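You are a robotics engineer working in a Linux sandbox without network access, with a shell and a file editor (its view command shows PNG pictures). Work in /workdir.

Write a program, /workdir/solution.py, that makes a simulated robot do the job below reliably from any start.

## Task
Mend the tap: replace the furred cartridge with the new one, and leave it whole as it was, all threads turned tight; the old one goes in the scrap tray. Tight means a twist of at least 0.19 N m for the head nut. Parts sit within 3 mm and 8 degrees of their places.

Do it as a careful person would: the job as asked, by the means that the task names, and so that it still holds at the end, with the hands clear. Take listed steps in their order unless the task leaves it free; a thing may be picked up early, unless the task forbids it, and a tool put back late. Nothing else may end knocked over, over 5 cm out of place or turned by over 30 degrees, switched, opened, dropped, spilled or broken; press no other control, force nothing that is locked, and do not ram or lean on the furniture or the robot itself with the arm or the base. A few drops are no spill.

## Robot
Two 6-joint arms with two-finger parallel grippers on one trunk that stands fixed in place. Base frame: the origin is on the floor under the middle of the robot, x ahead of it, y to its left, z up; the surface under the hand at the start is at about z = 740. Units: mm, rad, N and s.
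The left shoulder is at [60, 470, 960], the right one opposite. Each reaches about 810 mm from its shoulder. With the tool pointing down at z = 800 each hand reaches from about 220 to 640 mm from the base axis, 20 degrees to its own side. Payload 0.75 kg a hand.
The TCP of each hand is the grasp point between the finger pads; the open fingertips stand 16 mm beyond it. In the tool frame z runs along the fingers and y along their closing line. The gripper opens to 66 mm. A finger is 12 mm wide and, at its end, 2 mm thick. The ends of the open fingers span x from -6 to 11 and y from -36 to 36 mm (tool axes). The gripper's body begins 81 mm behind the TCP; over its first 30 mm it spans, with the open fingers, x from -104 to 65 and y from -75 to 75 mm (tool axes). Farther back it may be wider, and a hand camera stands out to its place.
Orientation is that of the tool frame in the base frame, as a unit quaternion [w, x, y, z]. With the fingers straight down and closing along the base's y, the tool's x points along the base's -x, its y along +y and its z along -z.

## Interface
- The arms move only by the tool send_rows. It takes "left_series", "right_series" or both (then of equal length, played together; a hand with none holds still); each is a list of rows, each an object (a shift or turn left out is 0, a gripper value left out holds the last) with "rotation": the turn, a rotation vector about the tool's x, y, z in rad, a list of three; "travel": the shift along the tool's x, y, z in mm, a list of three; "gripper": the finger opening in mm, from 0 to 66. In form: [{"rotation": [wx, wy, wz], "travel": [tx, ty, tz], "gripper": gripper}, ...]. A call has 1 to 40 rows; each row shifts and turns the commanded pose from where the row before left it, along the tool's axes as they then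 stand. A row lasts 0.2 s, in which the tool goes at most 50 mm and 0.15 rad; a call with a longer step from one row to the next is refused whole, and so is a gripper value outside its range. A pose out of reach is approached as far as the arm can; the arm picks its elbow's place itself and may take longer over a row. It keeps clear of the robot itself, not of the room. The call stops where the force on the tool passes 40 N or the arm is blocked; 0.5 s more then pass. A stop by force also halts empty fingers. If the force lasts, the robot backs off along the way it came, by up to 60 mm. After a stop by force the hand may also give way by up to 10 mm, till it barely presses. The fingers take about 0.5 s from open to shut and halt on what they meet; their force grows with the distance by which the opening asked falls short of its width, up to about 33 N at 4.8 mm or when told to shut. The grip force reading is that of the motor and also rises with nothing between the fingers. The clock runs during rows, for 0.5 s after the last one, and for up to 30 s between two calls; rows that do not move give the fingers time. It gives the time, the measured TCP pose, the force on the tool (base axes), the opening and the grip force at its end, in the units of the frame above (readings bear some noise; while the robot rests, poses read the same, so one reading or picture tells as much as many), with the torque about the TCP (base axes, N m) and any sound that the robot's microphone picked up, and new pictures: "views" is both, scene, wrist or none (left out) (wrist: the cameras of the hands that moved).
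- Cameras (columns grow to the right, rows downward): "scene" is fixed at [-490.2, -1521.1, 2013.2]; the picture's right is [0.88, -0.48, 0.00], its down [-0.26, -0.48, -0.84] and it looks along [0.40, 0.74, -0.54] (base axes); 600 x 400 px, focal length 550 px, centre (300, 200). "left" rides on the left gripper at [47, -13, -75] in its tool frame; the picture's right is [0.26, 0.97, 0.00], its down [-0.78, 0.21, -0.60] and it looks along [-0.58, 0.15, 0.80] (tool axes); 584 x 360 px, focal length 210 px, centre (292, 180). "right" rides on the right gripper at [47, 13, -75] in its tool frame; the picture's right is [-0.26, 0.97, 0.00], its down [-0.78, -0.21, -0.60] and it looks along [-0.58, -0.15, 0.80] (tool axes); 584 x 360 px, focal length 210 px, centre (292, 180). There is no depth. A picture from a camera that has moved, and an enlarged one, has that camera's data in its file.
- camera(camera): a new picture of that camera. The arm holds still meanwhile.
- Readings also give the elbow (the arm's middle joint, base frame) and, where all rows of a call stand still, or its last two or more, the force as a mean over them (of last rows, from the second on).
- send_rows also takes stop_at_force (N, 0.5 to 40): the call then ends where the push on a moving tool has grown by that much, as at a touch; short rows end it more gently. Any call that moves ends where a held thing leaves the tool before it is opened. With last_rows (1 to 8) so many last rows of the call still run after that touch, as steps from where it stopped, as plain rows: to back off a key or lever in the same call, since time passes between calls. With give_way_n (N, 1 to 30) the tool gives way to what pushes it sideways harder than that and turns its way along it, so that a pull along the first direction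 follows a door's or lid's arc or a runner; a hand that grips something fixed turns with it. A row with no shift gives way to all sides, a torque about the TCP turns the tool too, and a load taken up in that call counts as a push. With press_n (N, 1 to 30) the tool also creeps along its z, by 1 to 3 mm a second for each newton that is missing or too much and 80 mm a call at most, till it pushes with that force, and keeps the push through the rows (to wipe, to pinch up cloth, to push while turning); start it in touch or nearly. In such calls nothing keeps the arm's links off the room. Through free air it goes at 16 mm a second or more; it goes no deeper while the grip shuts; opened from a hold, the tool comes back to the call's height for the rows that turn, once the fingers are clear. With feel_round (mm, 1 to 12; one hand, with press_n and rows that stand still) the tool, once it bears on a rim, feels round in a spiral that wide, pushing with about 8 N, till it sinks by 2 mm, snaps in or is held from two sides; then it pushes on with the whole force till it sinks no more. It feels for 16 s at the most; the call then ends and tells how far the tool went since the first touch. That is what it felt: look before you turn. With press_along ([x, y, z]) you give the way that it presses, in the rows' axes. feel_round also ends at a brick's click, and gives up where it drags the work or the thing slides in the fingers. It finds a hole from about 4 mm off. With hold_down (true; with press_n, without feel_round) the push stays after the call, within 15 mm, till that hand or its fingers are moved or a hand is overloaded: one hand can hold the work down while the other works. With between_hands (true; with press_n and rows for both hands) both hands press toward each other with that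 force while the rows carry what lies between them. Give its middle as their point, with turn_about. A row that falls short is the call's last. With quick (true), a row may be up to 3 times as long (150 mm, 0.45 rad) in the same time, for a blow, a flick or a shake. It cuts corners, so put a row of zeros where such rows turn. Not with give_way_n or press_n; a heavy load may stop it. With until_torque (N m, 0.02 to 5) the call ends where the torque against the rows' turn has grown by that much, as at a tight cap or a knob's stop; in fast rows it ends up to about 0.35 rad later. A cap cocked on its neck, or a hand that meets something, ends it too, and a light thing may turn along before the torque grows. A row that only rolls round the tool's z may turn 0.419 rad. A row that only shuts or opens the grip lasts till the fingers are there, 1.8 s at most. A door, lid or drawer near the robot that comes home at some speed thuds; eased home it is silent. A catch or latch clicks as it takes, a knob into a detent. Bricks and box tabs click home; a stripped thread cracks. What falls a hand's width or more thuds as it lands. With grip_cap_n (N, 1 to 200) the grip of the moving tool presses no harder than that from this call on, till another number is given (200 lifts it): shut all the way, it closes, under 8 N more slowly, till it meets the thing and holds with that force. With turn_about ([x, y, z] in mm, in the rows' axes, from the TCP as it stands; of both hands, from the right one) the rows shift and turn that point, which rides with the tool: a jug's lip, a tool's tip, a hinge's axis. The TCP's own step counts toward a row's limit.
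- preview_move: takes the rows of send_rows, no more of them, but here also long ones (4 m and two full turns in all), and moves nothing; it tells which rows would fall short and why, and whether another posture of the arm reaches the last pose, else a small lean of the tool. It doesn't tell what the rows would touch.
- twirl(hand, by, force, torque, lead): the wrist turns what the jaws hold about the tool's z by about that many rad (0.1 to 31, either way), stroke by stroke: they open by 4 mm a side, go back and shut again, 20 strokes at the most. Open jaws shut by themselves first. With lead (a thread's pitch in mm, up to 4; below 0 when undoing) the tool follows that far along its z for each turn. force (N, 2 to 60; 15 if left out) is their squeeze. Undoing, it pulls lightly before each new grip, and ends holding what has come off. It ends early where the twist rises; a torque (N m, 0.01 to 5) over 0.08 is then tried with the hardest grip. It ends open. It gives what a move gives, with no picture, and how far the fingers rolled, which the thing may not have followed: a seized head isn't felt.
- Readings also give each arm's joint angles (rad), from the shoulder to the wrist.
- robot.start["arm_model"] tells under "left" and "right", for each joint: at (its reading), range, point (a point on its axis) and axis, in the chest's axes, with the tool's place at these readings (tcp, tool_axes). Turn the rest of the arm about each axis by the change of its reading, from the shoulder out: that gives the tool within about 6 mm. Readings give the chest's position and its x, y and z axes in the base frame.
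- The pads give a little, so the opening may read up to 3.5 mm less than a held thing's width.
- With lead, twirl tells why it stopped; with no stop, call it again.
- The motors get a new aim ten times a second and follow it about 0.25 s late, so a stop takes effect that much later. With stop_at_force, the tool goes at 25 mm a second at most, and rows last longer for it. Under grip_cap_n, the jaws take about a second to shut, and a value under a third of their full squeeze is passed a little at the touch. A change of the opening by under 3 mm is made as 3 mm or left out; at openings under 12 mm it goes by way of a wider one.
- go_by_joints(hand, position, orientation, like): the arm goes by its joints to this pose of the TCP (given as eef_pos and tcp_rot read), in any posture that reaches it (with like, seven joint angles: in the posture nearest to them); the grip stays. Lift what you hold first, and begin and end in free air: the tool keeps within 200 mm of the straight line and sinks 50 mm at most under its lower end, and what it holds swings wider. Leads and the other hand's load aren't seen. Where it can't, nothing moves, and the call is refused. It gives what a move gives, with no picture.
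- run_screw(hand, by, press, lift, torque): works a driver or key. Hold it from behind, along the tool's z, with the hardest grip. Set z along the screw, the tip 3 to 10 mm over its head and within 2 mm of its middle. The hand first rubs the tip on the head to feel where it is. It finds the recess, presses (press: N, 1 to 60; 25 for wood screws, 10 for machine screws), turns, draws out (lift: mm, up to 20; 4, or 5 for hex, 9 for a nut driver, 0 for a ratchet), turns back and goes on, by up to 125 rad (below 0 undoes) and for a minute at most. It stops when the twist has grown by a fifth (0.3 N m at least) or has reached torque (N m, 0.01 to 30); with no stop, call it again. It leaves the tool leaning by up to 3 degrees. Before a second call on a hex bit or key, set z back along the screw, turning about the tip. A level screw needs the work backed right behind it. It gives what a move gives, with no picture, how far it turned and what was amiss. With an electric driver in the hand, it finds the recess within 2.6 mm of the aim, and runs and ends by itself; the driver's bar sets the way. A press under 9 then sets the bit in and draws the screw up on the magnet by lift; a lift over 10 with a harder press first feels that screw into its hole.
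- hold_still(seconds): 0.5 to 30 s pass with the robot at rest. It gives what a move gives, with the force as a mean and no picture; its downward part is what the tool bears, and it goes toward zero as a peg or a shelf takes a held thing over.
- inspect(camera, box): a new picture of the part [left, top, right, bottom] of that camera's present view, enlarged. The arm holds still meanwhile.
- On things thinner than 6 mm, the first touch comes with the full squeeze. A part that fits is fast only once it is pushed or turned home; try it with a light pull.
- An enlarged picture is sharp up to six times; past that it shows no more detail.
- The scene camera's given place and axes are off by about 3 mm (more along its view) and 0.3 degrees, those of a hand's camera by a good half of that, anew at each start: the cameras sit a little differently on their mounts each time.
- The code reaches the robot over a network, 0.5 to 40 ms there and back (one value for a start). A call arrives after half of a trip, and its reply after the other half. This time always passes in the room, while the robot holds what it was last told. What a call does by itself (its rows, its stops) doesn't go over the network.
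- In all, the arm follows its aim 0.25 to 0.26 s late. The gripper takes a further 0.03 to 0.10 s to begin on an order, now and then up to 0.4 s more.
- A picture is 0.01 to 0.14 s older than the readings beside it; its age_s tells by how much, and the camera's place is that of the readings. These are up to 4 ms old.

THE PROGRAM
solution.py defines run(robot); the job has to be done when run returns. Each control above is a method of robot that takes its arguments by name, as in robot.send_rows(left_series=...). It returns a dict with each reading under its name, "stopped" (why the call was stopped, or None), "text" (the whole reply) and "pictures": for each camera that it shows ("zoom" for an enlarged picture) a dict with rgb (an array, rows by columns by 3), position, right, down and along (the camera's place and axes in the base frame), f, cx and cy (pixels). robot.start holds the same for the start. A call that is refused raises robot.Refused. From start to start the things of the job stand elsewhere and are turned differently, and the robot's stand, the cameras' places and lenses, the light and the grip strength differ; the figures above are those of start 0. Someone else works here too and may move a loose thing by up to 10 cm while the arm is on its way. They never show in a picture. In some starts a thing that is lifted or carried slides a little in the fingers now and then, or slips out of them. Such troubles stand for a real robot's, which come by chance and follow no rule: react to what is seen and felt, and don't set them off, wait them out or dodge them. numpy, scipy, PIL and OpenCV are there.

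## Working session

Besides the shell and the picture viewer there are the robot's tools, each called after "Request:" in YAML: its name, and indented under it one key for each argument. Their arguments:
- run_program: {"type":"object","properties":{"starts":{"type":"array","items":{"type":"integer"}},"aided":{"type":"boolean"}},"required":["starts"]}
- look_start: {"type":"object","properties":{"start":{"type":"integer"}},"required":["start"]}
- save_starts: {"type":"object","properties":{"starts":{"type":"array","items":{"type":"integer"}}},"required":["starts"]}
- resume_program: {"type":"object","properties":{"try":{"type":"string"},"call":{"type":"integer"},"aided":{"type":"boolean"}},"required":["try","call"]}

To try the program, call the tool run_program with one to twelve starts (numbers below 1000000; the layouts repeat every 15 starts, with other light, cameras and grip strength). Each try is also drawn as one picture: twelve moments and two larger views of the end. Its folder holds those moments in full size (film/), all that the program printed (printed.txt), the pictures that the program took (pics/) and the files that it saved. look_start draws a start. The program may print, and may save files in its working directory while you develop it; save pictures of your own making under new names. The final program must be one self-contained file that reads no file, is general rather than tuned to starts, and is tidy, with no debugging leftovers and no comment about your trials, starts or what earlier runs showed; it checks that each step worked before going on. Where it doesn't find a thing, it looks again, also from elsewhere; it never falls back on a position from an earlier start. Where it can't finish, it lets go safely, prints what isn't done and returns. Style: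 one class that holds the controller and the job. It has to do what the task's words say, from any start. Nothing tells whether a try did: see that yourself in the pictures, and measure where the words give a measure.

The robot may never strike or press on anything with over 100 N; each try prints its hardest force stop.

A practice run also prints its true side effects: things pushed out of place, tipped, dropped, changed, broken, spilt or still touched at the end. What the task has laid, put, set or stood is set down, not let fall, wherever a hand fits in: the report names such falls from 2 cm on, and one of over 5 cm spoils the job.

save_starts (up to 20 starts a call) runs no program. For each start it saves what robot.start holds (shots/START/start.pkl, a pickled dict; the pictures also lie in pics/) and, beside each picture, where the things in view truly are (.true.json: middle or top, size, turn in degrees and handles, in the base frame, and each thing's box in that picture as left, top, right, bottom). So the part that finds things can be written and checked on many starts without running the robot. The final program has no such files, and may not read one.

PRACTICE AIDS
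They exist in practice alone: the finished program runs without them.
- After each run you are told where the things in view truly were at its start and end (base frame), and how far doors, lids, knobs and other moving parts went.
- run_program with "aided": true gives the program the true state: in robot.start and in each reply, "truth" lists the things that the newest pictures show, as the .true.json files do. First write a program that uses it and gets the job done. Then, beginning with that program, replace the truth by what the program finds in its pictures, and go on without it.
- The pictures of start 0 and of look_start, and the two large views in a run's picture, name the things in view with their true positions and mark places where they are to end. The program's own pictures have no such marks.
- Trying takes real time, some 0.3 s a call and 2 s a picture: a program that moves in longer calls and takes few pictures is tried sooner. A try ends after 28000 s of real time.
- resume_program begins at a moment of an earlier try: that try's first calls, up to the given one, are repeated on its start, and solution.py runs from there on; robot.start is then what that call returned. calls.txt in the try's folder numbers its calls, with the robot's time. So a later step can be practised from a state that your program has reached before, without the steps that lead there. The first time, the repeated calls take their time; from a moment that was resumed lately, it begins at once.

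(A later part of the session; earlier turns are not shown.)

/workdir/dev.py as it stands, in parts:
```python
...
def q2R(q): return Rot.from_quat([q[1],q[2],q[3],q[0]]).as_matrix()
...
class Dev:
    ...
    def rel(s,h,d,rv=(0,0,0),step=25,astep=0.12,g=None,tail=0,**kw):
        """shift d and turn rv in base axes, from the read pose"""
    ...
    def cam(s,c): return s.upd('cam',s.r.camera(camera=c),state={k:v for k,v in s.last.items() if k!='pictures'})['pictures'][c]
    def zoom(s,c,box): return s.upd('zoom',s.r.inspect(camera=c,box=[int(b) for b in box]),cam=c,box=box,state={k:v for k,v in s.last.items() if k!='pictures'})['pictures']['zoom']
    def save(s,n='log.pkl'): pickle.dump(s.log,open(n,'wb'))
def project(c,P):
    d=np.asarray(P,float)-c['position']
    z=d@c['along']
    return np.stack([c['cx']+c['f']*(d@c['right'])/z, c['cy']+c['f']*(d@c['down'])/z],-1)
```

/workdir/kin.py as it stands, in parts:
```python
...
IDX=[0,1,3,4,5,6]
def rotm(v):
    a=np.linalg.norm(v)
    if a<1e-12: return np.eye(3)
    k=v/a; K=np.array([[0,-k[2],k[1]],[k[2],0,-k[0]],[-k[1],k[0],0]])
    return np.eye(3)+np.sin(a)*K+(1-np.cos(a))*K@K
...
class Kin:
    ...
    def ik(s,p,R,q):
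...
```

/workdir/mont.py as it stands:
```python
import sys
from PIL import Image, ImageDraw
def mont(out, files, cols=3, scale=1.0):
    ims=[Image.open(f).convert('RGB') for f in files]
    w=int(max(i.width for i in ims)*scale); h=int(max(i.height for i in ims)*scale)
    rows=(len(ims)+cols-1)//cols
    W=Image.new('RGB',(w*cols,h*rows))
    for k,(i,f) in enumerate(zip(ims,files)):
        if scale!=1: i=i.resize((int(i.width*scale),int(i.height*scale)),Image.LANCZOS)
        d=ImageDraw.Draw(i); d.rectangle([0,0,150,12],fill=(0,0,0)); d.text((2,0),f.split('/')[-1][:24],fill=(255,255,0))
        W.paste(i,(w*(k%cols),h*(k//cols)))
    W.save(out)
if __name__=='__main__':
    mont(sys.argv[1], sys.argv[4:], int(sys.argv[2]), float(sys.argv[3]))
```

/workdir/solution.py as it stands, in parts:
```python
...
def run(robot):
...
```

```bash
cd /workdir; cat > an2.py <<'E'
import pickle,numpy as np,importlib.util,io,contextlib
from kin import *
from dev import *
import dev
np.set_printoptions(precision=1,suppress=True,linewidth=200)
st=pickle.load(open('shots/0/start.pkl','rb')); log=pickle.load(open('runs/004_start0/log.pkl','rb'))
class Fake:
    start=st; i=0; calls=[]
    def __getattr__(s,n):
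        def f(**kw):
            r=log[s.i]['r']; s.i+=1; s.calls.append((n,kw,r)); return r
        return f
sp=importlib.util.spec_from_file_location('s','runs/004_start0/solution.py'); m=importlib.util.module_from_spec(sp); sp.loader.exec_module(m)
dev.Dev.save=lambda s:None
F=Fake()
with contextlib.redirect_stdout(io.StringIO()): m.run(F)
K=Kin(st,'right')
p=np.array(st['right_eef_pos']); R=q2R(st['right_tcp_rot'])
for n,kw,r in F.calls:
    if n=='send_rows' and 'right_series' in kw:
        for row in kw['right_series']:
            p=p+R@np.array(row.get('travel',[0,0,0.])); R=R@rotm(np.array(row.get('rotation',[0,0,0.])))
        q=np.array(r['right_joint angles'])[IDX]
        qc=K.ik(p,R,q)
        print(r['time'],p,p-r['right_eef_pos'],(qc-q)*1000, r['right_wrist_force'])
E
python3 an2.py
```

```text
4.2 [ 395.5  -89.8 1019.9] [ 4.4 -1.  -1.8] [ -5.8   0.5   2.9  -2.8 -13.   -3.5] [-8.5, -9.5, -4.2]
5.1 [ 395.5  -89.8 1019.9] [ 3.9 -1.3 -2.3] [ -5.8   0.5   6.9  -2.8 -14.   -3.5] [-9.2, -10.3, -4.4]
7.3 [ 359.9 -121.1  997.3] [-4.  -0.4  7. ] [  6.7 -25.3  15.4  -1.9  -6.7  -6. ] [8.1, 8.5, 1.7]
8.2 [ 359.9 -121.1  997.3] [-3.7 -0.1  7.1] [  6.7 -21.3   8.4  -1.9  -1.7  -6. ] [8.7, 9.1, 1.2]
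9.2 [392.2 -89.6 977.7] [ 0.6 -1.  -3.1] [-1.5  3.2  6.3 -2.8 -4.4 -0.4] [1.5, 1.3, 2.1]
10.1 [392.2 -89.6 977.7] [ 0.3 -1.4 -2.6] [-1.5  3.2  4.3 -2.8 -1.4 -0.4] [1.1, 1.6, 2.3]
11.9 [ 366.3 -161.4  978. ] [-0.1 -3.4  6.2] [ -5.5 -16.1   2.9   1.6   7.8  -6.3] [7.0, 7.3, 0.3]
12.8 [ 366.3 -161.4  978. ] [ 0.3 -3.   6.1] [ -5.5 -14.1   0.9   1.6   7.8  -4.3] [6.1, 7.0, 0.1]
16.0 [396.5 -93.  966.6] [-1.7  2.6  0.9] [ 6.1 -0.4 -4.2  0.7  0.7  9.6] [-7.1, -10.2, -2.3]
17.0 [396.5 -93.  966.6] [-1.8  2.4  0.8] [ 6.1 -0.4 -2.2  0.7 -1.3  8.6] [-7.5, -9.4, -2.6]
17.7 [397.5 -93.  966.6] [-1.4  1.9  0.4] [ 4.6 -0.7  0.2  0.7 -2.4  7.2] [-7.2, -9.7, -2.5]
18.5 [398.5 -93.  966.7] [-0.4  1.9  0.2] [ 3.2  2.1 -2.5  0.7 -2.5  5.7] [-8.0, -9.7, -2.6]
19.2 [399.5 -93.  966.7] [0.6 1.8 0.2] [ 1.7  4.9 -7.2  0.7 -0.6  4.2] [-8.6, -9.1, -3.1]
19.9 [400.5 -93.  966.7] [ 0.8  0.9 -0. ] [ 0.2  2.7 -3.   0.7 -3.6  2.7] [-8.9, -9.7, -2.5]
20.6 [401.5 -93.  966.7] [ 1.6  0.6 -0.1] [-1.3  3.5 -4.8 -1.3 -1.6  1.3] [-8.7, -9.2, -3.0]
21.4 [402.5 -93.  966.7] [ 1.4 -0.6 -1.1] [-2.7 -0.7  4.4 -1.3 -8.7 -0.2] [-8.8, -8.9, -3.2]
22.1 [403.5 -93.  966.7] [ 2.2 -0.7 -1.2] [-4.2  2.2 -0.4 -1.2 -6.7 -1.6] [-7.2, -6.7, -1.6]
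22.8 [404.5 -93.  966.7] [ 2.7 -1.5 -0.5] [-5.6  0.1  1.7 -1.2 -4.6 -3.1] [-9.7, -9.5, -2.3]
23.6 [403.5 -93.  966.7] [ 1.6 -1.6 -0.5] [-4.2 -2.8  6.6 -1.2 -6.7 -1.6] [-3.3, -2.5, -0.2]
24.4 [402.5 -93.  966.7] [ 0.5 -1.6 -0.5] [-2.7 -5.7 11.4 -1.3 -8.7 -0.2] [-2.3, -1.4, 0.4]
25.1 [401.5 -93.  966.7] [-0.7 -1.8 -0.3] [-1.3 -8.5 16.2 -1.3 -8.6  1.3] [4.1, 4.9, 2.4]
25.8 [400.5 -93.  966.7] [-1.7 -1.8 -0. ] [  0.2 -11.3  19.   -1.3  -8.6   2.7] [2.8, 4.1, 2.2]
26.5 [399.5 -93.  966.7] [-2.2 -1.1  2. ] [  1.7 -14.1  16.8  -1.3  -9.5   4.2] [5.1, 6.3, 3.9]
27.3 [398.5 -93.  966.7] [-3.  -0.8  2.8] [  3.2 -16.9  20.5  -1.3  -9.5   5.7] [5.9, 7.1, 2.8]
28.0 [397.5 -93.  966.6] [-3.   0.2  5.7] [  4.6 -19.7  14.2  -1.3  -7.4   7.2] [8.7, 9.6, 1.9]
28.7 [396.5 -93.  966.6] [-3.9  0.3  5.7] [  6.1 -22.4  18.9  -1.3  -9.3   6.6] [6.9, 7.7, 1.0]
29.4 [395.5 -93.  966.6] [-3.4  0.4  7.9] [  5.6 -25.2  14.5  -1.3  -8.2   6.1] [10.2, 10.5, 1.0]
30.2 [394.5 -93.  966.6] [-2.8  0.3  8.1] [  5.1 -22.9  12.1  -1.3  -6.1   5.6] [8.7, 9.4, 1.3]
31.0 [394.5 -92.  966.6] [-2.7  1.3  8.1] [  5.4 -19.8   6.9  -1.3  -3.    6.9] [3.2, 1.1, -1.9]
31.7 [394.5 -91.  966.6] [-2.3  1.9  7.9] [  6.7 -16.7   1.6  -1.3  -1.8   7.2] [4.3, 3.3, -0.1]
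32.4 [394.5 -90.  966.7] [-1.3  2.7  7.8] [  6.  -13.6  -3.7  -1.4  -1.6   6.5] [-2.3, -2.2, -3.5]
33.1 [394.5 -89.  966.7] [-1.9  2.7  4.6] [  5.3 -10.5   2.   -1.4  -4.4   7.9] [-4.6, -5.8, -3.1]
33.9 [394.5 -88.  966.7] [-1.9  3.5  4.4] [ 6.6 -7.3 -3.3 -1.4 -2.2  9.2] [-4.8, -5.7, -2.8]
34.6 [394.5 -87.  966.7] [-1.2  2.6  2.6] [ 6.9 -4.2 -1.7 -1.4 -2.   7.5] [-6.7, -8.3, -4.0]
35.3 [394.5 -86.  966.7] [-1.6  3.   1.6] [ 8.2 -1.  -4.2 -1.4 -1.8  8.7] [-6.6, -8.1, -2.5]
36.0 [394.5 -85.  966.7] [-1.4  2.2  0.3] [ 5.5  0.2 -0.6 -1.4 -2.5  6. ] [-8.0, -10.5, -2.7]
36.8 [394.5 -86.  966.7] [-1.3  1.1  0.2] [ 4.2 -3.   4.8 -1.4 -4.8  4.7] [-7.2, -9.7, -2.7]
37.6 [394.5 -87.  966.7] [-1.3  0.1  0.2] [ 2.9 -6.2 12.2 -1.4 -7.   3.5] [-3.1, -3.5, -0.5]
38.3 [394.5 -88.  966.7] [-1.5 -1.1  0.2] [  1.6 -11.3  17.6  -1.4  -9.2   2.2] [1.5, 2.0, 2.3]
39.0 [394.5 -89.  966.7] [-1.  -1.8  2.3] [  0.3 -14.5  13.9  -1.4  -6.4   0.9] [6.0, 5.6, 2.5]
39.8 [394.5 -90.  966.7] [-0.6 -2.1  4.1] [ -1.  -17.6  14.2  -1.4  -6.5  -0.5] [7.6, 7.9, 2.2]
40.5 [394.5 -91.  966.7] [-0.1 -2.4  5.2] [ -2.3 -20.8  15.5  -1.3  -7.7  -1.8] [7.0, 8.3, 2.4]
41.2 [394.5 -92.  966.7] [ 0.3 -2.9  6.5] [ -3.6 -21.9  15.8  -1.3  -7.8  -3.1] [7.0, 9.8, 1.5]
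41.9 [394.5 -93.  966.7] [ 0.3 -3.5  6.9] [ -4.9 -24.9  19.   -1.3 -10.   -2.4] [7.5, 10.6, 1.6]
42.7 [394.4 -93.  968.7] [ 0.1 -3.   9.4] [ -2.9 -25.6  10.5  -1.3  -1.8  -2.4] [7.6, 9.6, -0.1]
43.5 [394.4 -93.  970.7] [ 1.  -2.  11.3] [ -2.9 -26.3   5.   -1.3  -4.6  -2.4] [1.5, 1.3, -3.2]
44.2 [394.4 -93.1 972.7] [ 1.7 -1.1 12.6] [ -2.9 -25.    1.4  -1.3  -3.3  -2.4] [2.1, 2.8, -2.8]
44.9 [394.3 -93.1 974.7] [ 1.7 -0.7 12.8] [ -2.9 -23.7  -1.1  -1.3  -2.1  -2.4] [-0.5, 1.2, -3.0]
45.6 [394.3 -93.1 976.7] [ 1.8 -0.8 13.3] [ -2.9 -24.3  -1.8  -1.3  -1.9  -2.4] [0.6, -0.7, -4.0]
46.4 [394.3 -93.2 978.7] [ 1.7 -0.7 13.1] [ -2.9 -24.9  -1.5  -1.3  -3.6  -2.4] [-0.4, 0.0, -5.2]
47.1 [394.2 -93.2 980.7] [ 1.8 -0.6 14. ] [ -2.9 -25.4  -4.2  -1.3  -1.3  -2.4] [0.2, 1.3, -4.0]
47.8 [394.2 -93.3 982.7] [ 1.7 -0.7 13.3] [ -2.9 -25.9  -1.1  -1.3  -4.   -2.4] [0.4, 0.5, -4.4]
48.6 [394.2 -93.2 980.7] [ 1.2 -1.  10.9] [ -2.9 -24.4   6.8  -1.3  -8.3  -2.4] [2.6, 4.4, -2.1]
49.3 [394.3 -93.2 978.7] [ 0.7 -1.7  8.6] [ -2.9 -23.9  12.6  -1.3 -10.6  -2.4] [3.0, 4.3, -1.0]
50.0 [394.3 -93.2 976.7] [-0.3 -2.7  6.6] [ -2.9 -23.4  18.4  -1.3  -8.9  -2.4] [5.0, 5.9, 0.9]
50.8 [394.3 -93.1 974.7] [-0.7 -3.3  5.4] [ -2.9 -22.9  20.2  -1.3  -8.3  -2.4] [6.9, 8.8, 2.4]
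51.5 [394.3 -93.1 972.7] [-0.5 -3.   5.9] [ -2.9 -22.4  17.   -1.3  -7.6  -0.4] [7.2, 9.1, 1.9]
52.2 [394.3 -93.1 970.7] [-0.4 -2.5  6.6] [ -2.9 -21.8  14.7  -1.3  -6.9  -0.4] [7.5, 9.7, 0.9]
53.0 [394.4 -93.1 968.7] [-0.5 -2.8  5.6] [ -2.9 -21.1  16.3  -1.3  -7.1  -0.4] [7.0, 8.3, 1.9]
53.7 [394.4 -93.1 966.7] [-0.7 -3.1  4.1] [ -2.9 -20.4  18.9  -1.3  -8.3  -0.4] [7.4, 7.4, 2.2]
54.4 [394.4 -93.1 964.7] [-1.1 -3.4  2.7] [ -2.9 -19.7  22.4  -1.3  -9.5  -0.4] [5.6, 7.6, 2.3]
55.2 [394.4 -93.1 962.7] [-0.8 -3.1  2.9] [ -2.9 -19.   20.8  -1.3 -10.7  -0.4] [3.5, 4.5, 2.3]
56.5 [394.4 -93.1 962.7] [-0.9 -3.2  3. ] [ -0.9 -19.   20.8  -1.3  -8.7  -0.4] [3.6, 5.1, 1.2]
57.9 [394.4 -93.1 962.7] [-1.  -3.2  3.1] [ -0.9 -19.   20.8  -1.3  -6.7  -0.4] [4.9, 5.4, 2.0]
```

```bash
cd /workdir; cat >> an2.py <<'E'
print()
X=[];Y=[]
p=np.array(st['right_eef_pos']); R=q2R(st['right_tcp_rot'])
for n,kw,r in F.calls:
    if n=='send_rows' and 'right_series' in kw:
        for row in kw['right_series']:
            p=p+R@np.array(row.get('travel',[0,0,0.])); R=R@rotm(np.array(row.get('rotation',[0,0,0.])))
        q=np.array(r['right_joint angles'])[IDX]
        qc=K.ik(p,R,q); _,_,J=K.fk(q,True)
        tau=J[:3].T@np.array(r['right_wrist_force'])/1000+J[3:].T@np.array(r['right_torque'])
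        X.append(qc-q);Y.append(tau)
X=np.array(X)[9:];Y=np.array(Y)[9:]
for i in range(6):
    a,b=np.polyfit(X[:,i],Y[:,i],1); print(i,'kp',a,'lag0',-b/a*1000,'res mrad',np.std(Y[:,i]-a*X[:,i]-b)/abs(a)*1000,'tau',Y[:,i].min().round(2),Y[:,i].max().round(2))
E
python3 an2.py | tail -6; python3 mont.py /tmp/a.png 3 1 $(ls runs/004_start0/pics/*zoom.png | sed -n '6,11p'); python3 -c "import matplotlib; print(matplotlib.__version__)"; python3 -c "import cv2,scipy; print(cv2.__version__,scipy.__version__)"
```

```text
0 kp -39.23281741081166 lag0 1.4476302525785483 res mrad 6.387859949531127 tau -0.76 0.57
1 kp 30.831335969905997 lag0 -23.209508425796532 res mrad 35.26885133092763 tau -1.83 2.54
2 kp -239.61021271775286 lag0 7.744486993161656 res mrad 5.369439113036896 tau -3.49 3.58
3 kp -69.13940090024451 lag0 -1.1705151391239783 res mrad 1.9733758207476897 tau -0.36 0.26
4 kp 329.96062097385163 lag0 -4.909064006452952 res mrad 4.384893353991895 tau -2.83 2.61
5 kp -17.711091987217284 lag0 2.1025580893914384 res mrad 1.3013913986481989 tau -0.13 0.12
4.12.0 1.16.1Traceback (most recent call last):
  File "<string>", line 1, in <module>
    import matplotlib; print(matplotlib.__version__)
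    ^^^^^^^^^^^^^^^^^
ModuleNotFoundError: No module named 'matplotlib'
```

View /tmp/a.png

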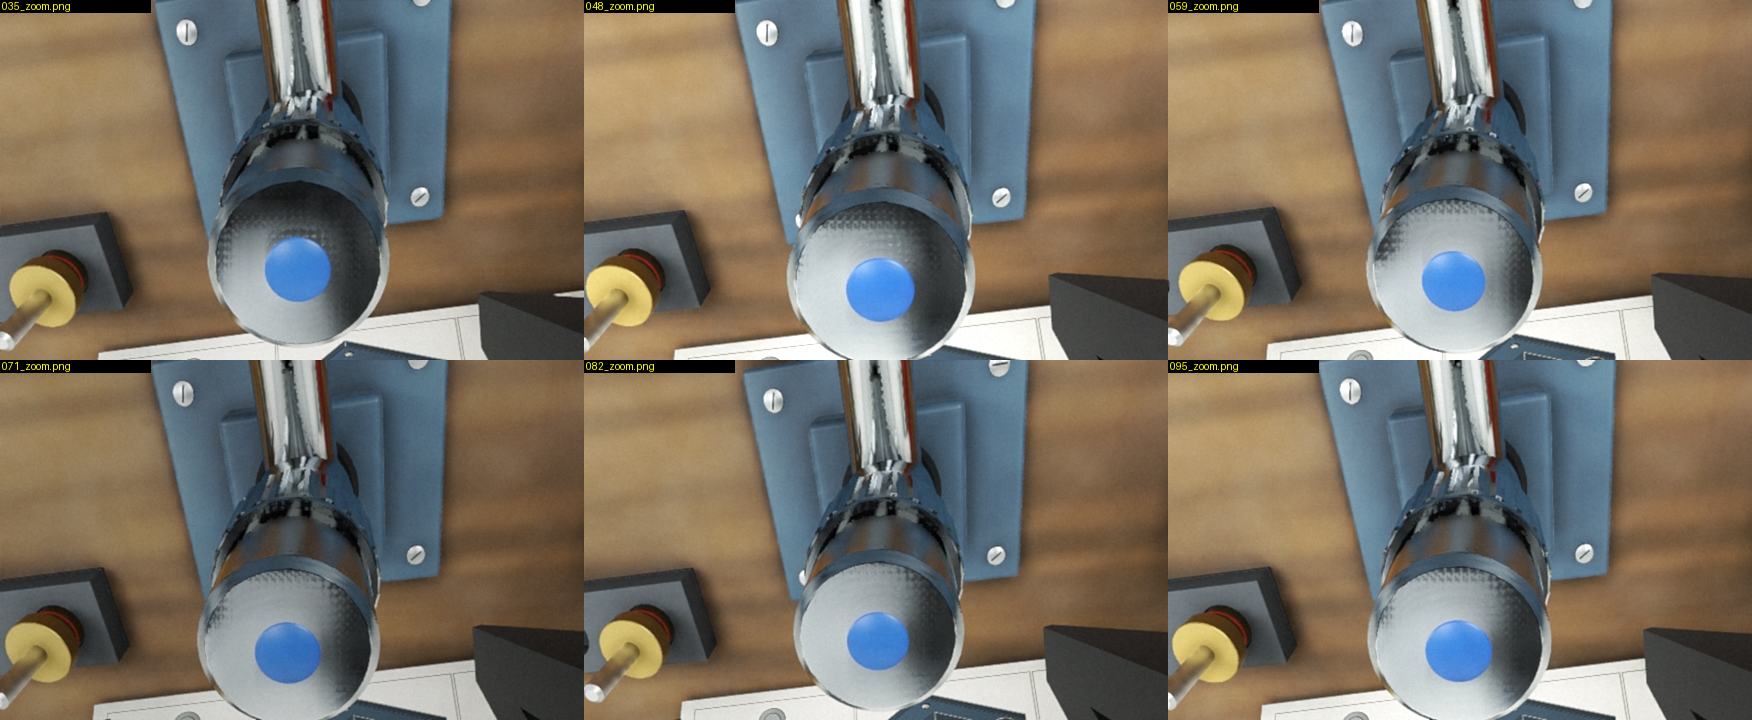

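```bash
cd /workdir; cat >> an2.py <<'E'
print()
X=[];Y=[]
p=np.array(st['right_eef_pos']); R=q2R(st['right_tcp_rot'])
for n,kw,r in F.calls:
    if n=='send_rows' and 'right_series' in kw:
        for row in kw['right_series']:
            p=p+R@np.array(row.get('travel',[0,0,0.])); R=R@rotm(np.array(row.get('rotation',[0,0,0.])))
        q=np.array(r['right_joint angles'])[IDX]
        qc=K.ik(p,R,q); _,_,J=K.fk(q,True)
        tau=J[:3].T@np.array(r['right_wrist_force'])/1000
        tau[3:]=(J[3:].T@np.array(r['right_torque']))[3:]
        X.append(qc-q);Y.append(tau)
X=np.array(X)[9:];Y=np.array(Y)[9:]
for i in range(6):
    a,b=np.polyfit(X[:,i],Y[:,i],1); print(i,'kp',a,'lag0',-b/a*1000,'res mrad',np.std(Y[:,i]-a*X[:,i]-b)/abs(a)*1000,'tau',Y[:,i].min().round(2),Y[:,i].max().round(2))
np.set_printoptions(precision=2)
for x,y in list(zip(X,Y))[::2]: print((x*1000).round(0),y)
E
python3 an2.py | tail -34
```

```text
0 kp -57.10054219168418 lag0 1.1945479996672512 res mrad 4.41299917330063 tau -0.84 0.69
1 kp 34.705765360073855 lag0 -21.903531630317723 res mrad 33.61825064494776 tau -1.95 2.61
2 kp -249.2189955826457 lag0 7.7271966201082485 res mrad 5.21720413130367 tau -3.58 3.68
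3 kp -19.618439978117394 lag0 -2.3400130385661115 res mrad 1.3716773803238411 tau -0.09 0.08
4 kp -27.632696492166 lag0 -5.382031832811252 res mrad 2.0058995620633624 tau -0.14 0.14
5 kp -17.727951174680896 lag0 2.1042208784890453 res mrad 1.2985801565812578 tau -0.13 0.12
[ 6. -0. -2.  1. -1.  9.] [-0.37  1.24  3.44 -0.04 -0.07 -0.11]
[ 3.  2. -3.  1. -2.  6.] [-0.29  1.23  3.54 -0.09 -0.07 -0.04]
[ 0.  3. -3.  1. -4.  3.] [ 0.05  1.17  3.62 -0.05 -0.11  0.02]
[-3. -1.  4. -1. -9. -0.] [ 0.29  1.53  3.66 -0.03 -0.08  0.06]
[-6.  0.  2. -1. -5. -3.] [ 0.43  1.08  3.61 -0.03 -0.1   0.09]
[-3. -6. 11. -1. -9. -0.] [ 0.39 -0.22  0.44 -0.04  0.08  0.07]
[  0. -11.  19.  -1.  -9.   3.] [ 0.34 -1.09 -1.72 -0.02  0.09  0.02]
[  3. -17.  20.  -1.  -9.   6.] [ 0.19 -1.39 -2.85 -0.04  0.09 -0.05]
[  6. -22.  19.  -1.  -9.   7.] [ 0.02 -0.5  -2.59 -0.06  0.13 -0.12]
[  5. -23.  12.  -1.  -6.   6.] [-0.11 -0.67 -3.27 -0.05  0.14 -0.13]
[  7. -17.   2.  -1.  -2.   7.] [-0.51  0.04 -1.17 -0.02 -0.05 -0.1 ]
[  5. -10.   2.  -1.  -4.   8.] [-0.2   1.56  2.56 -0.01 -0.12 -0.12]
[ 7. -4. -2. -1. -2.  7.] [-0.24  1.99  3.54 -0.06 -0.1  -0.08]
[ 5.  0. -1. -1. -3.  6.] [-0.46  1.29  3.66 -0.05 -0.09 -0.08]
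[ 3. -6. 12. -1. -7.  3.] [ 0.01  0.22  1.16 -0.04  0.02 -0.02]
[  0. -14.  14.  -1.  -6.   1.] [-0.42 -1.24 -2.54  0.01  0.11  0.01]
[ -2. -21.  16.  -1.  -8.  -2.] [ 0.11 -1.21 -3.12  0.    0.11  0.07]
[ -5. -25.  19.  -1. -10.  -2.] [ 0.69 -0.81 -3.36 -0.01  0.09  0.12]
[ -3. -26.   5.  -1.  -5.  -2.] [-0.13  1.61  0.5  -0.02 -0.11  0.06]
[ -3. -24.  -1.  -1.  -2.  -2.] [ 0.59  1.51  0.76  0.03 -0.1   0.06]
[ -3. -25.  -1.  -1.  -4.  -2.] [ 0.15  2.61  1.59 -0.01 -0.08  0.06]
[ -3. -26.  -1.  -1.  -4.  -2.] [ 0.02  2.22  1.16 -0.03 -0.12  0.06]
[ -3. -24.  13.  -1. -11.  -2.] [ 0.3   0.56 -0.82 -0.02  0.1   0.07]
[ -3. -23.  20.  -1.  -8.  -2.] [ 0.32 -1.11 -3.12 -0.05  0.09  0.06]
[ -3. -22.  15.  -1.  -7.  -0.] [ 0.4  -0.41 -2.96 -0.02  0.07  0.08]
[ -3. -20.  19.  -1.  -8.  -0.] [-0.33 -1.09 -2.98 -0.03  0.12  0.01]
[ -3. -19.  21.  -1. -11.  -0.] [ 0.18 -1.17 -1.97 -0.03  0.07  0.05]
[ -1. -19.  21.  -1.  -7.  -0.] [-0.05 -1.02 -2.24  0.08  0.14  0.04]
```

```bash
cd /workdir; cat >> an2.py <<'E'
print()
X=[];Y=[]
p=np.array(st['right_eef_pos']); R=q2R(st['right_tcp_rot'])
for n,kw,r in F.calls:
    if n=='send_rows' and 'right_series' in kw:
        for row in kw['right_series']:
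            p=p+R@np.array(row.get('travel',[0,0,0.])); R=R@rotm(np.array(row.get('rotation',[0,0,0.])))
        q=np.array(r['right_joint angles'])[IDX]
        qc=K.ik(p,R,q); pp,RR,J=K.fk(q,True)
        Fo=np.array(r['right_wrist_force']); T=np.array(r['right_torque'])
        tau=J[:3].T@Fo/1000+J[3:].T@(T-np.cross(RR[:,2]*0.1997,Fo))
        X.append(qc-q);Y.append(tau)
X=np.array(X)[9:];Y=np.array(Y)[9:]
for i in range(6):
    a,b=np.polyfit(X[:,i],Y[:,i],1); print(i,'kp',a,'lag0',-b/a*1000,'res mrad',np.std(Y[:,i]-a*X[:,i]-b)/abs(a)*1000,'tau',Y[:,i].min().round(2),Y[:,i].max().round(2))
np.set_printoptions(precision=2)
for x,y in list(zip(X,Y))[::2]: print((x*1000).round(0),y)
E
python3 an2.py | tail -34
```

```text
0 kp -39.414013520132094 lag0 1.4688145833012751 res mrad 6.375112997052438 tau -0.76 0.57
1 kp -124.26839179843068 lag0 -9.722617439664564 res mrad 3.107012425939016 tau -1.73 2.51
2 kp -80.57299085866562 lag0 10.074546534025428 res mrad 3.8620614030456295 tau -1.19 1.48
3 kp -19.74411347973204 lag0 -2.333847917397871 res mrad 1.364081967446628 tau -0.09 0.08
4 kp -27.647491837447408 lag0 -5.386857293372957 res mrad 2.0043611597589663 tau -0.14 0.14
5 kp -17.815090149458953 lag0 2.1110487600409393 res mrad 1.2905417155443568 tau -0.13 0.12
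[ 6. -0. -2.  1. -1.  9.] [-0.26 -1.23  0.97 -0.04 -0.07 -0.11]
[ 3.  2. -3.  1. -2.  6.] [-0.25 -1.35  0.96 -0.09 -0.07 -0.04]
[ 0.  3. -3.  1. -4.  3.] [ 0.03 -1.57  0.88 -0.05 -0.11  0.02]
[-3. -1.  4. -1. -9. -0.] [ 0.23 -1.05  1.08 -0.03 -0.08  0.06]
[-6.  0.  2. -1. -5. -3.] [ 0.33 -1.73  0.8  -0.03 -0.1   0.09]
[-3. -6. 11. -1. -9. -0.] [ 0.32 -0.66  0.   -0.04  0.08  0.07]
[  0. -11.  19.  -1.  -9.   3.] [ 0.32 -0.01 -0.65 -0.02  0.09  0.02]
[  3. -17.  20.  -1.  -9.   6.] [ 0.24  0.54 -0.92 -0.04  0.09 -0.05]
[  6. -22.  19.  -1.  -9.   7.] [ 0.14  1.7  -0.4  -0.06  0.13 -0.12]
[  5. -23.  12.  -1.  -6.   6.] [ 0.03  2.02 -0.57 -0.05  0.14 -0.13]
[  7. -17.   2.  -1.  -2.   7.] [-0.41  1.06 -0.15 -0.02 -0.05 -0.1 ]
[  5. -10.   2.  -1.  -4.   8.] [-0.09 -0.04  0.97 -0.01 -0.12 -0.12]
[ 7. -4. -2. -1. -2.  7.] [-0.17 -0.24  1.31 -0.06 -0.1  -0.08]
[ 5.  0. -1. -1. -3.  6.] [-0.39 -1.43  0.94 -0.05 -0.09 -0.08]
[ 3. -6. 12. -1. -7.  3.] [ 0.03 -0.7   0.24 -0.04  0.02 -0.02]
[  0. -14.  14.  -1.  -6.   1.] [-0.42  0.49 -0.8   0.01  0.11  0.01]
[ -2. -21.  16.  -1.  -8.  -2.] [ 0.04  1.06 -0.85  0.01  0.11  0.07]
[ -5. -25.  19.  -1. -10.  -2.] [ 0.57  1.85 -0.7  -0.01  0.09  0.12]
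[ -3. -26.   5.  -1.  -5.  -2.] [-0.19  1.9   0.8  -0.02 -0.11  0.06]
[ -3. -24.  -1.  -1.  -2.  -2.] [ 0.53  1.54  0.78  0.03 -0.1   0.06]
[ -3. -25.  -1.  -1.  -4.  -2.] [ 0.09  2.51  1.48 -0.01 -0.08  0.06]
[ -3. -26.  -1.  -1.  -4.  -2.] [-0.04  2.25  1.19 -0.03 -0.12  0.06]
[ -3. -24.  13.  -1. -11.  -2.] [ 0.23  1.7   0.33 -0.02  0.1   0.07]
[ -3. -23.  20.  -1.  -8.  -2.] [ 0.27  1.2  -0.8  -0.05  0.09  0.06]
[ -3. -22.  15.  -1.  -7.  -0.] [ 0.32  2.11 -0.45 -0.02  0.07  0.08]
[ -3. -20.  19.  -1.  -8.  -0.] [-0.34  1.11 -0.77 -0.03  0.12  0.01]
[ -3. -19.  21.  -1. -11.  -0.] [ 0.13  0.04 -0.76 -0.03  0.07  0.05]
[ -1. -19.  21.  -1.  -7.  -0.] [-0.08  0.58 -0.64  0.08  0.14  0.04]
```

```bash
cd /workdir; cat > an3.py <<'E'
import pickle,numpy as np,json,cv2
from kin import *
from dev import *
np.set_printoptions(precision=2,suppress=True,linewidth=200)
def load(f):
    c=json.load(open(f+'.json')); c={k:np.array(v) if isinstance(v,list) else v for k,v in c.items()}
    c['rgb']=cv2.imread(f+'.png')[:,:,::-1].copy(); return c
def back(c,u,z):
    d=c['along']+c['right']*(u[0]-c['cx'])/c['f']+c['down']*(u[1]-c['cy'])/c['f']
    return c['position']+d*(z-c['position'][2])/d[2]
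if __name__=='__main__':
    c=load('runs/002_start1/pics/005_zoom'); 
    im=cv2.resize(c['rgb'],None,fx=3,fy=3,interpolation=cv2.INTER_CUBIC)[0:1200,400:1800]
    cv2.imwrite('/tmp/a.png',np.clip(im[:,:,::-1]*1.5,0,255).astype(np.uint8))
    for n,u,z in (('dot',(310.5,52),922),('tip',(520,263),835),('s1',(411,293),747),('s2',(309.5,344.5),747),('s3',(231,257),747)):
        print(n,back(c,u,z))
E
python3 an3.py
```

```text
dot [442.34 -46.86 922.  ]
tip [ 491.07 -181.13  835.  ]
s1 [481.29 -91.86 747.  ]
s2 [405.15 -91.96 747.  ]
s3 [405.15   3.49 747.  ]
```

View /tmp/a.png

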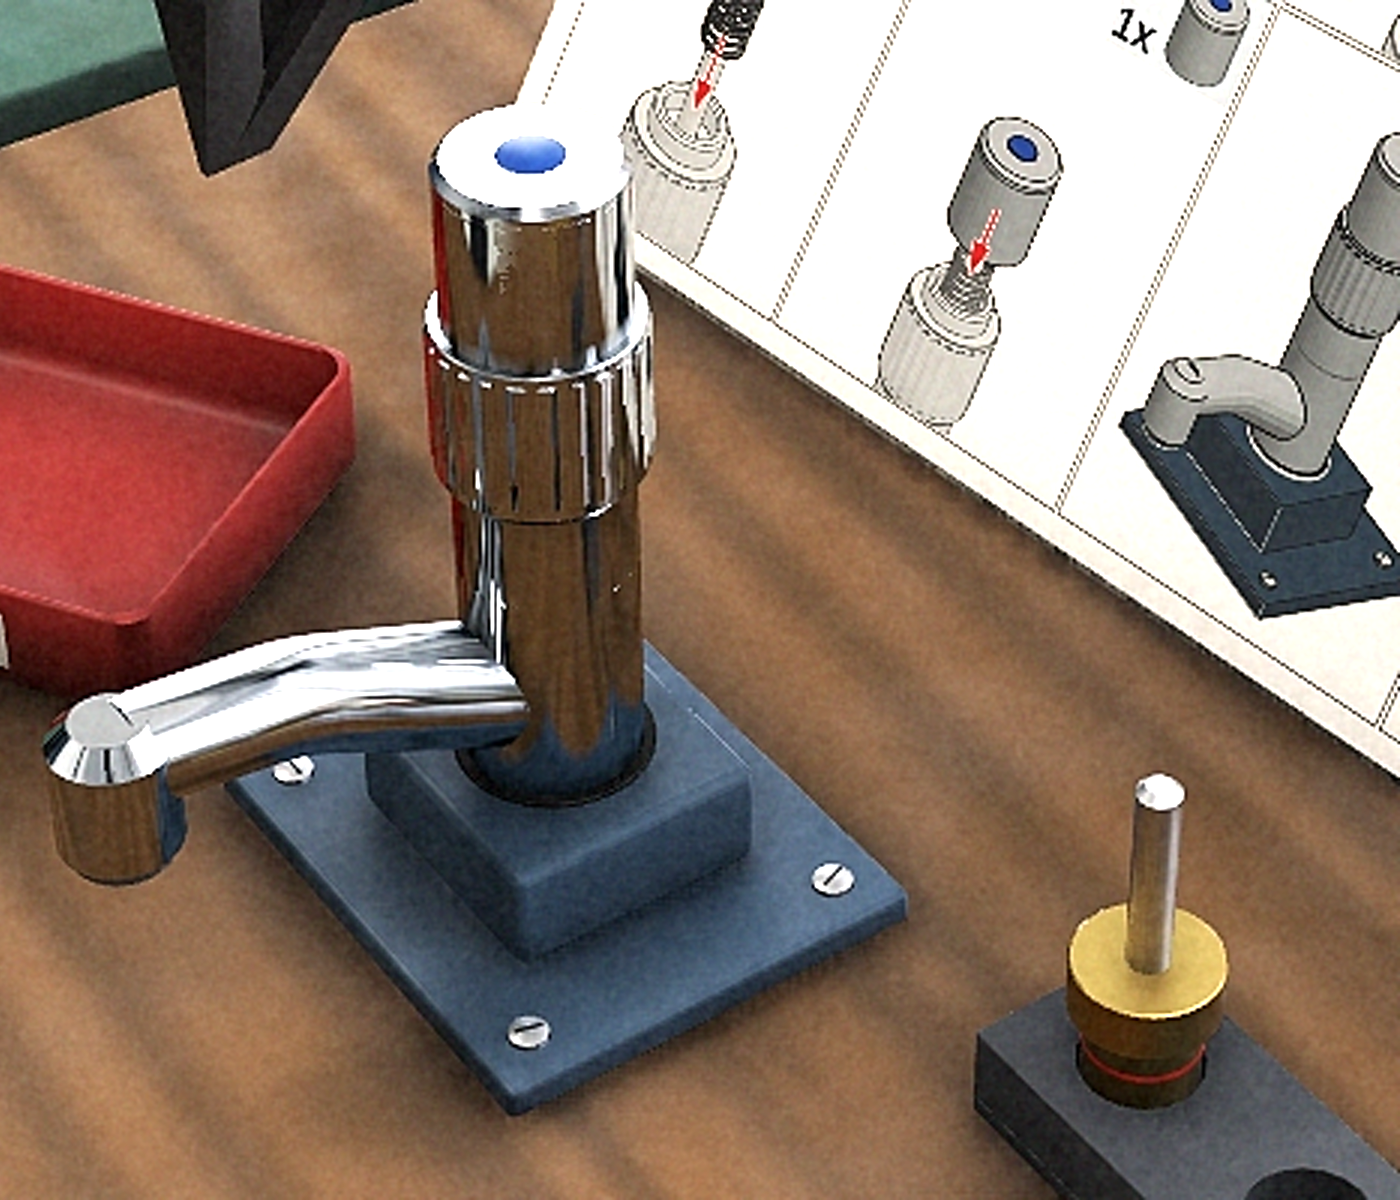

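```bash
cd /workdir; cat > solution.py <<'E'
import sys,os; sys.path.insert(0,'/workdir')
from dev import *
def run(robot):
    d=Dev(robot)
    T={t['name']:t for t in robot.start['truth']}
    tap=np.array(T['head nut']['centre']); tap[2]=740
    d.rel('left',[-60,200,30]); d.rel('right',[-100,-300,30])
    c=d.cam('scene')
    for P,w in ((tap+[20,-60,70],170),(tap+[0,0,10],80),(tap+[50,-160,40],70),(tap+[0,0,140],55)):
        u=project(c,P); s=w*c['f']/((P-c['position'])@c['along'])
        d.zoom('scene',[u[0]-s*1.5,u[1]-s,u[0]+s*1.5,u[1]+s])
    d.save()
E
```

```text
(no output)
```

Request:
run_program:
  starts: [1,4,5,11,14]
  aided: true

```text
start 1: the program ran to its end; ended at 6 s after 7 calls; force stops 0; side effects: none; picture: runs/005_start1/film.png
truly, at the start (base frame, mm): new cartridge middle [496.0, -175.0, 789.0], turned -90.0 degrees; head nut middle [446.0, -40.0, 871.0], turned -90.0 degrees; push cap middle [446.0, -40.0, 904.0], turned -90.0 degrees; scrap top [401.0, 134.0, 744.0], turned -57.0 degrees; scrap tray middle [401.0, 134.0, 755.0], turned -57.0 degrees; leaflet middle [690.0, -10.0, 873.0], turned -84.0 degrees; blue connector middle [448.0, -424.0, 748.0], turned -90.0 degrees; blue tube middle [320.0, -460.0, 743.0]
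truly, at the end (base frame, mm): new cartridge middle [496.0, -175.0, 789.0], turned -90.0 degrees; push cap middle [446.0, -40.0, 904.0], turned -90.0 degrees; scrap top [401.0, 134.0, 744.0], turned -57.0 degrees; blue tube middle [320.0, -460.0, 743.0]; scrap tray middle [401.0, 134.0, 755.0], turned -57.0 degrees; blue connector middle [448.0, -496.0, 748.0], turned -90.0 degrees; blue connector middle [448.0, -424.0, 748.0], turned -90.0 degrees; pink connector middle [448.0, -554.0, 748.0], turned -90.0 degrees

start 4: the program ran to its end; ended at 6 s after 7 calls; force stops 0; side effects: none; picture: runs/005_start4/film.png
truly, at the start (base frame, mm): new cartridge middle [446.0, -175.0, 789.0], turned -90.0 degrees; head nut middle [396.0, -40.0, 871.0], turned -90.0 degrees; push cap middle [396.0, -40.0, 904.0], turned -90.0 degrees; scrap top [414.0, 162.0, 744.0], turned -109.0 degrees; leaflet middle [619.0, -127.0, 873.0], turned -88.0 degrees; blue connector middle [398.0, -424.0, 748.0], turned -90.0 degrees; scrap tray middle [414.0, 162.0, 755.0], turned -109.0 degrees; blue tube middle [270.0, -460.0, 743.0]; blue connector middle [398.0, -496.0, 748.0], turned -90.0 degrees
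truly, at the end (base frame, mm): new cartridge middle [446.0, -175.0, 789.0], turned -90.0 degrees; head nut middle [396.0, -40.0, 871.0], turned -90.0 degrees; push cap middle [396.0, -40.0, 904.0], turned -90.0 degrees; scrap top [414.0, 162.0, 744.0], turned -109.0 degrees; blue tube middle [270.0, -460.0, 743.0]; blue connector middle [398.0, -496.0, 748.0], turned -90.0 degrees; pink connector middle [398.0, -554.0, 748.0], turned -90.0 degrees; blue connector middle [398.0, -424.0, 748.0], turned -90.0 degrees; scrap tray middle [414.0, 162.0, 755.0], turned -109.0 degrees

start 5: the program ran to its end; ended at 6 s after 7 calls; force stops 0; side effects: none; picture: runs/005_start5/film.png
truly, at the start (base frame, mm): new cartridge middle [446.0, -175.0, 789.0], turned -90.0 degrees; head nut middle [396.0, -40.0, 871.0], turned -90.0 degrees; push cap middle [396.0, -40.0, 904.0], turned -90.0 degrees; scrap top [377.0, 161.0, 744.0], turned -114.0 degrees; scrap tray middle [377.0, 161.0, 755.0], turned -114.0 degrees; leaflet middle [651.0, -150.0, 873.0], turned -108.0 degrees; blue connector middle [398.0, -424.0, 748.0], turned -90.0 degrees; blue tube middle [270.0, -460.0, 743.0]
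truly, at the end (base frame, mm): new cartridge middle [446.0, -175.0, 789.0], turned -90.0 degrees; head nut middle [396.0, -40.0, 871.0], turned -90.0 degrees; push cap middle [396.0, -40.0, 904.0], turned -90.0 degrees; scrap top [377.0, 161.0, 744.0], turned -114.0 degrees; blue tube middle [270.0, -460.0, 743.0]; scrap tray middle [377.0, 161.0, 755.0], turned -114.0 degrees; blue connector middle [398.0, -496.0, 748.0], turned -90.0 degrees; blue connector middle [398.0, -424.0, 748.0], turned -90.0 degrees; pink connector middle [398.0, -554.0, 748.0], turned -90.0 degrees

start 11: the program ran to its end; ended at 6 s after 7 calls; force stops 0; side effects: none; picture: runs/005_start11/film.png
truly, at the start (base frame, mm): new cartridge middle [446.0, -175.0, 789.0], turned -90.0 degrees; head nut middle [396.0, -40.0, 871.0], turned -90.0 degrees; push cap middle [396.0, -40.0, 904.0], turned -90.0 degrees; scrap top [349.0, 154.0, 744.0], turned -100.0 degrees; scrap tray middle [349.0, 154.0, 755.0], turned -100.0 degrees; leaflet middle [621.0, -119.0, 873.0], turned -99.0 degrees; blue connector middle [398.0, -424.0, 748.0], turned -90.0 degrees
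truly, at the end (base frame, mm): new cartridge middle [446.0, -175.0, 789.0], turned -90.0 degrees; head nut middle [396.0, -40.0, 871.0], turned -90.0 degrees; push cap middle [396.0, -40.0, 904.0], turned -90.0 degrees; scrap top [349.0, 154.0, 744.0], turned -100.0 degrees; scrap tray middle [349.0, 154.0, 755.0], turned -100.0 degrees; blue tube middle [270.0, -460.0, 743.0]; blue connector middle [398.0, -496.0, 748.0], turned -90.0 degrees

start 14: the program ran to its end; ended at 6 s after 7 calls; force stops 0; side effects: none; picture: runs/005_start14/film.png
truly, at the start (base frame, mm): new cartridge middle [496.0, -225.0, 789.0], turned -90.0 degrees; head nut middle [446.0, -90.0, 871.0], turned -90.0 degrees; push cap middle [446.0, -90.0, 904.0], turned -90.0 degrees; scrap top [388.0, 96.0, 744.0], turned -60.0 degrees; scrap tray middle [388.0, 96.0, 755.0], turned -60.0 degrees; blue connector middle [448.0, -474.0, 748.0], turned -90.0 degrees; blue tube middle [320.0, -510.0, 743.0]; leaflet middle [674.0, -120.0, 873.0], turned -91.0 degrees
truly, at the end (base frame, mm): new cartridge middle [496.0, -225.0, 789.0], turned -90.0 degrees; head nut middle [446.0, -90.0, 871.0], turned -90.0 degrees; push cap middle [446.0, -90.0, 904.0], turned -90.0 degrees; scrap top [388.0, 96.0, 744.0], turned -60.0 degrees; scrap tray middle [388.0, 96.0, 755.0], turned -60.0 degrees; blue tube middle [320.0, -510.0, 743.0]; blue connector middle [448.0, -546.0, 748.0], turned -90.0 degrees; pink connector middle [448.0, -604.0, 748.0], turned -90.0 degrees; blue connector middle [448.0, -474.0, 748.0], turned -90.0 degrees
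```

```bash
cd /workdir; python3 mont.py /tmp/a.png 3 1 $(for s in 4 5 11 14; do ls runs/005_start$s/pics/*zoom.png | head -3; done)
```

```text
(no output)
```

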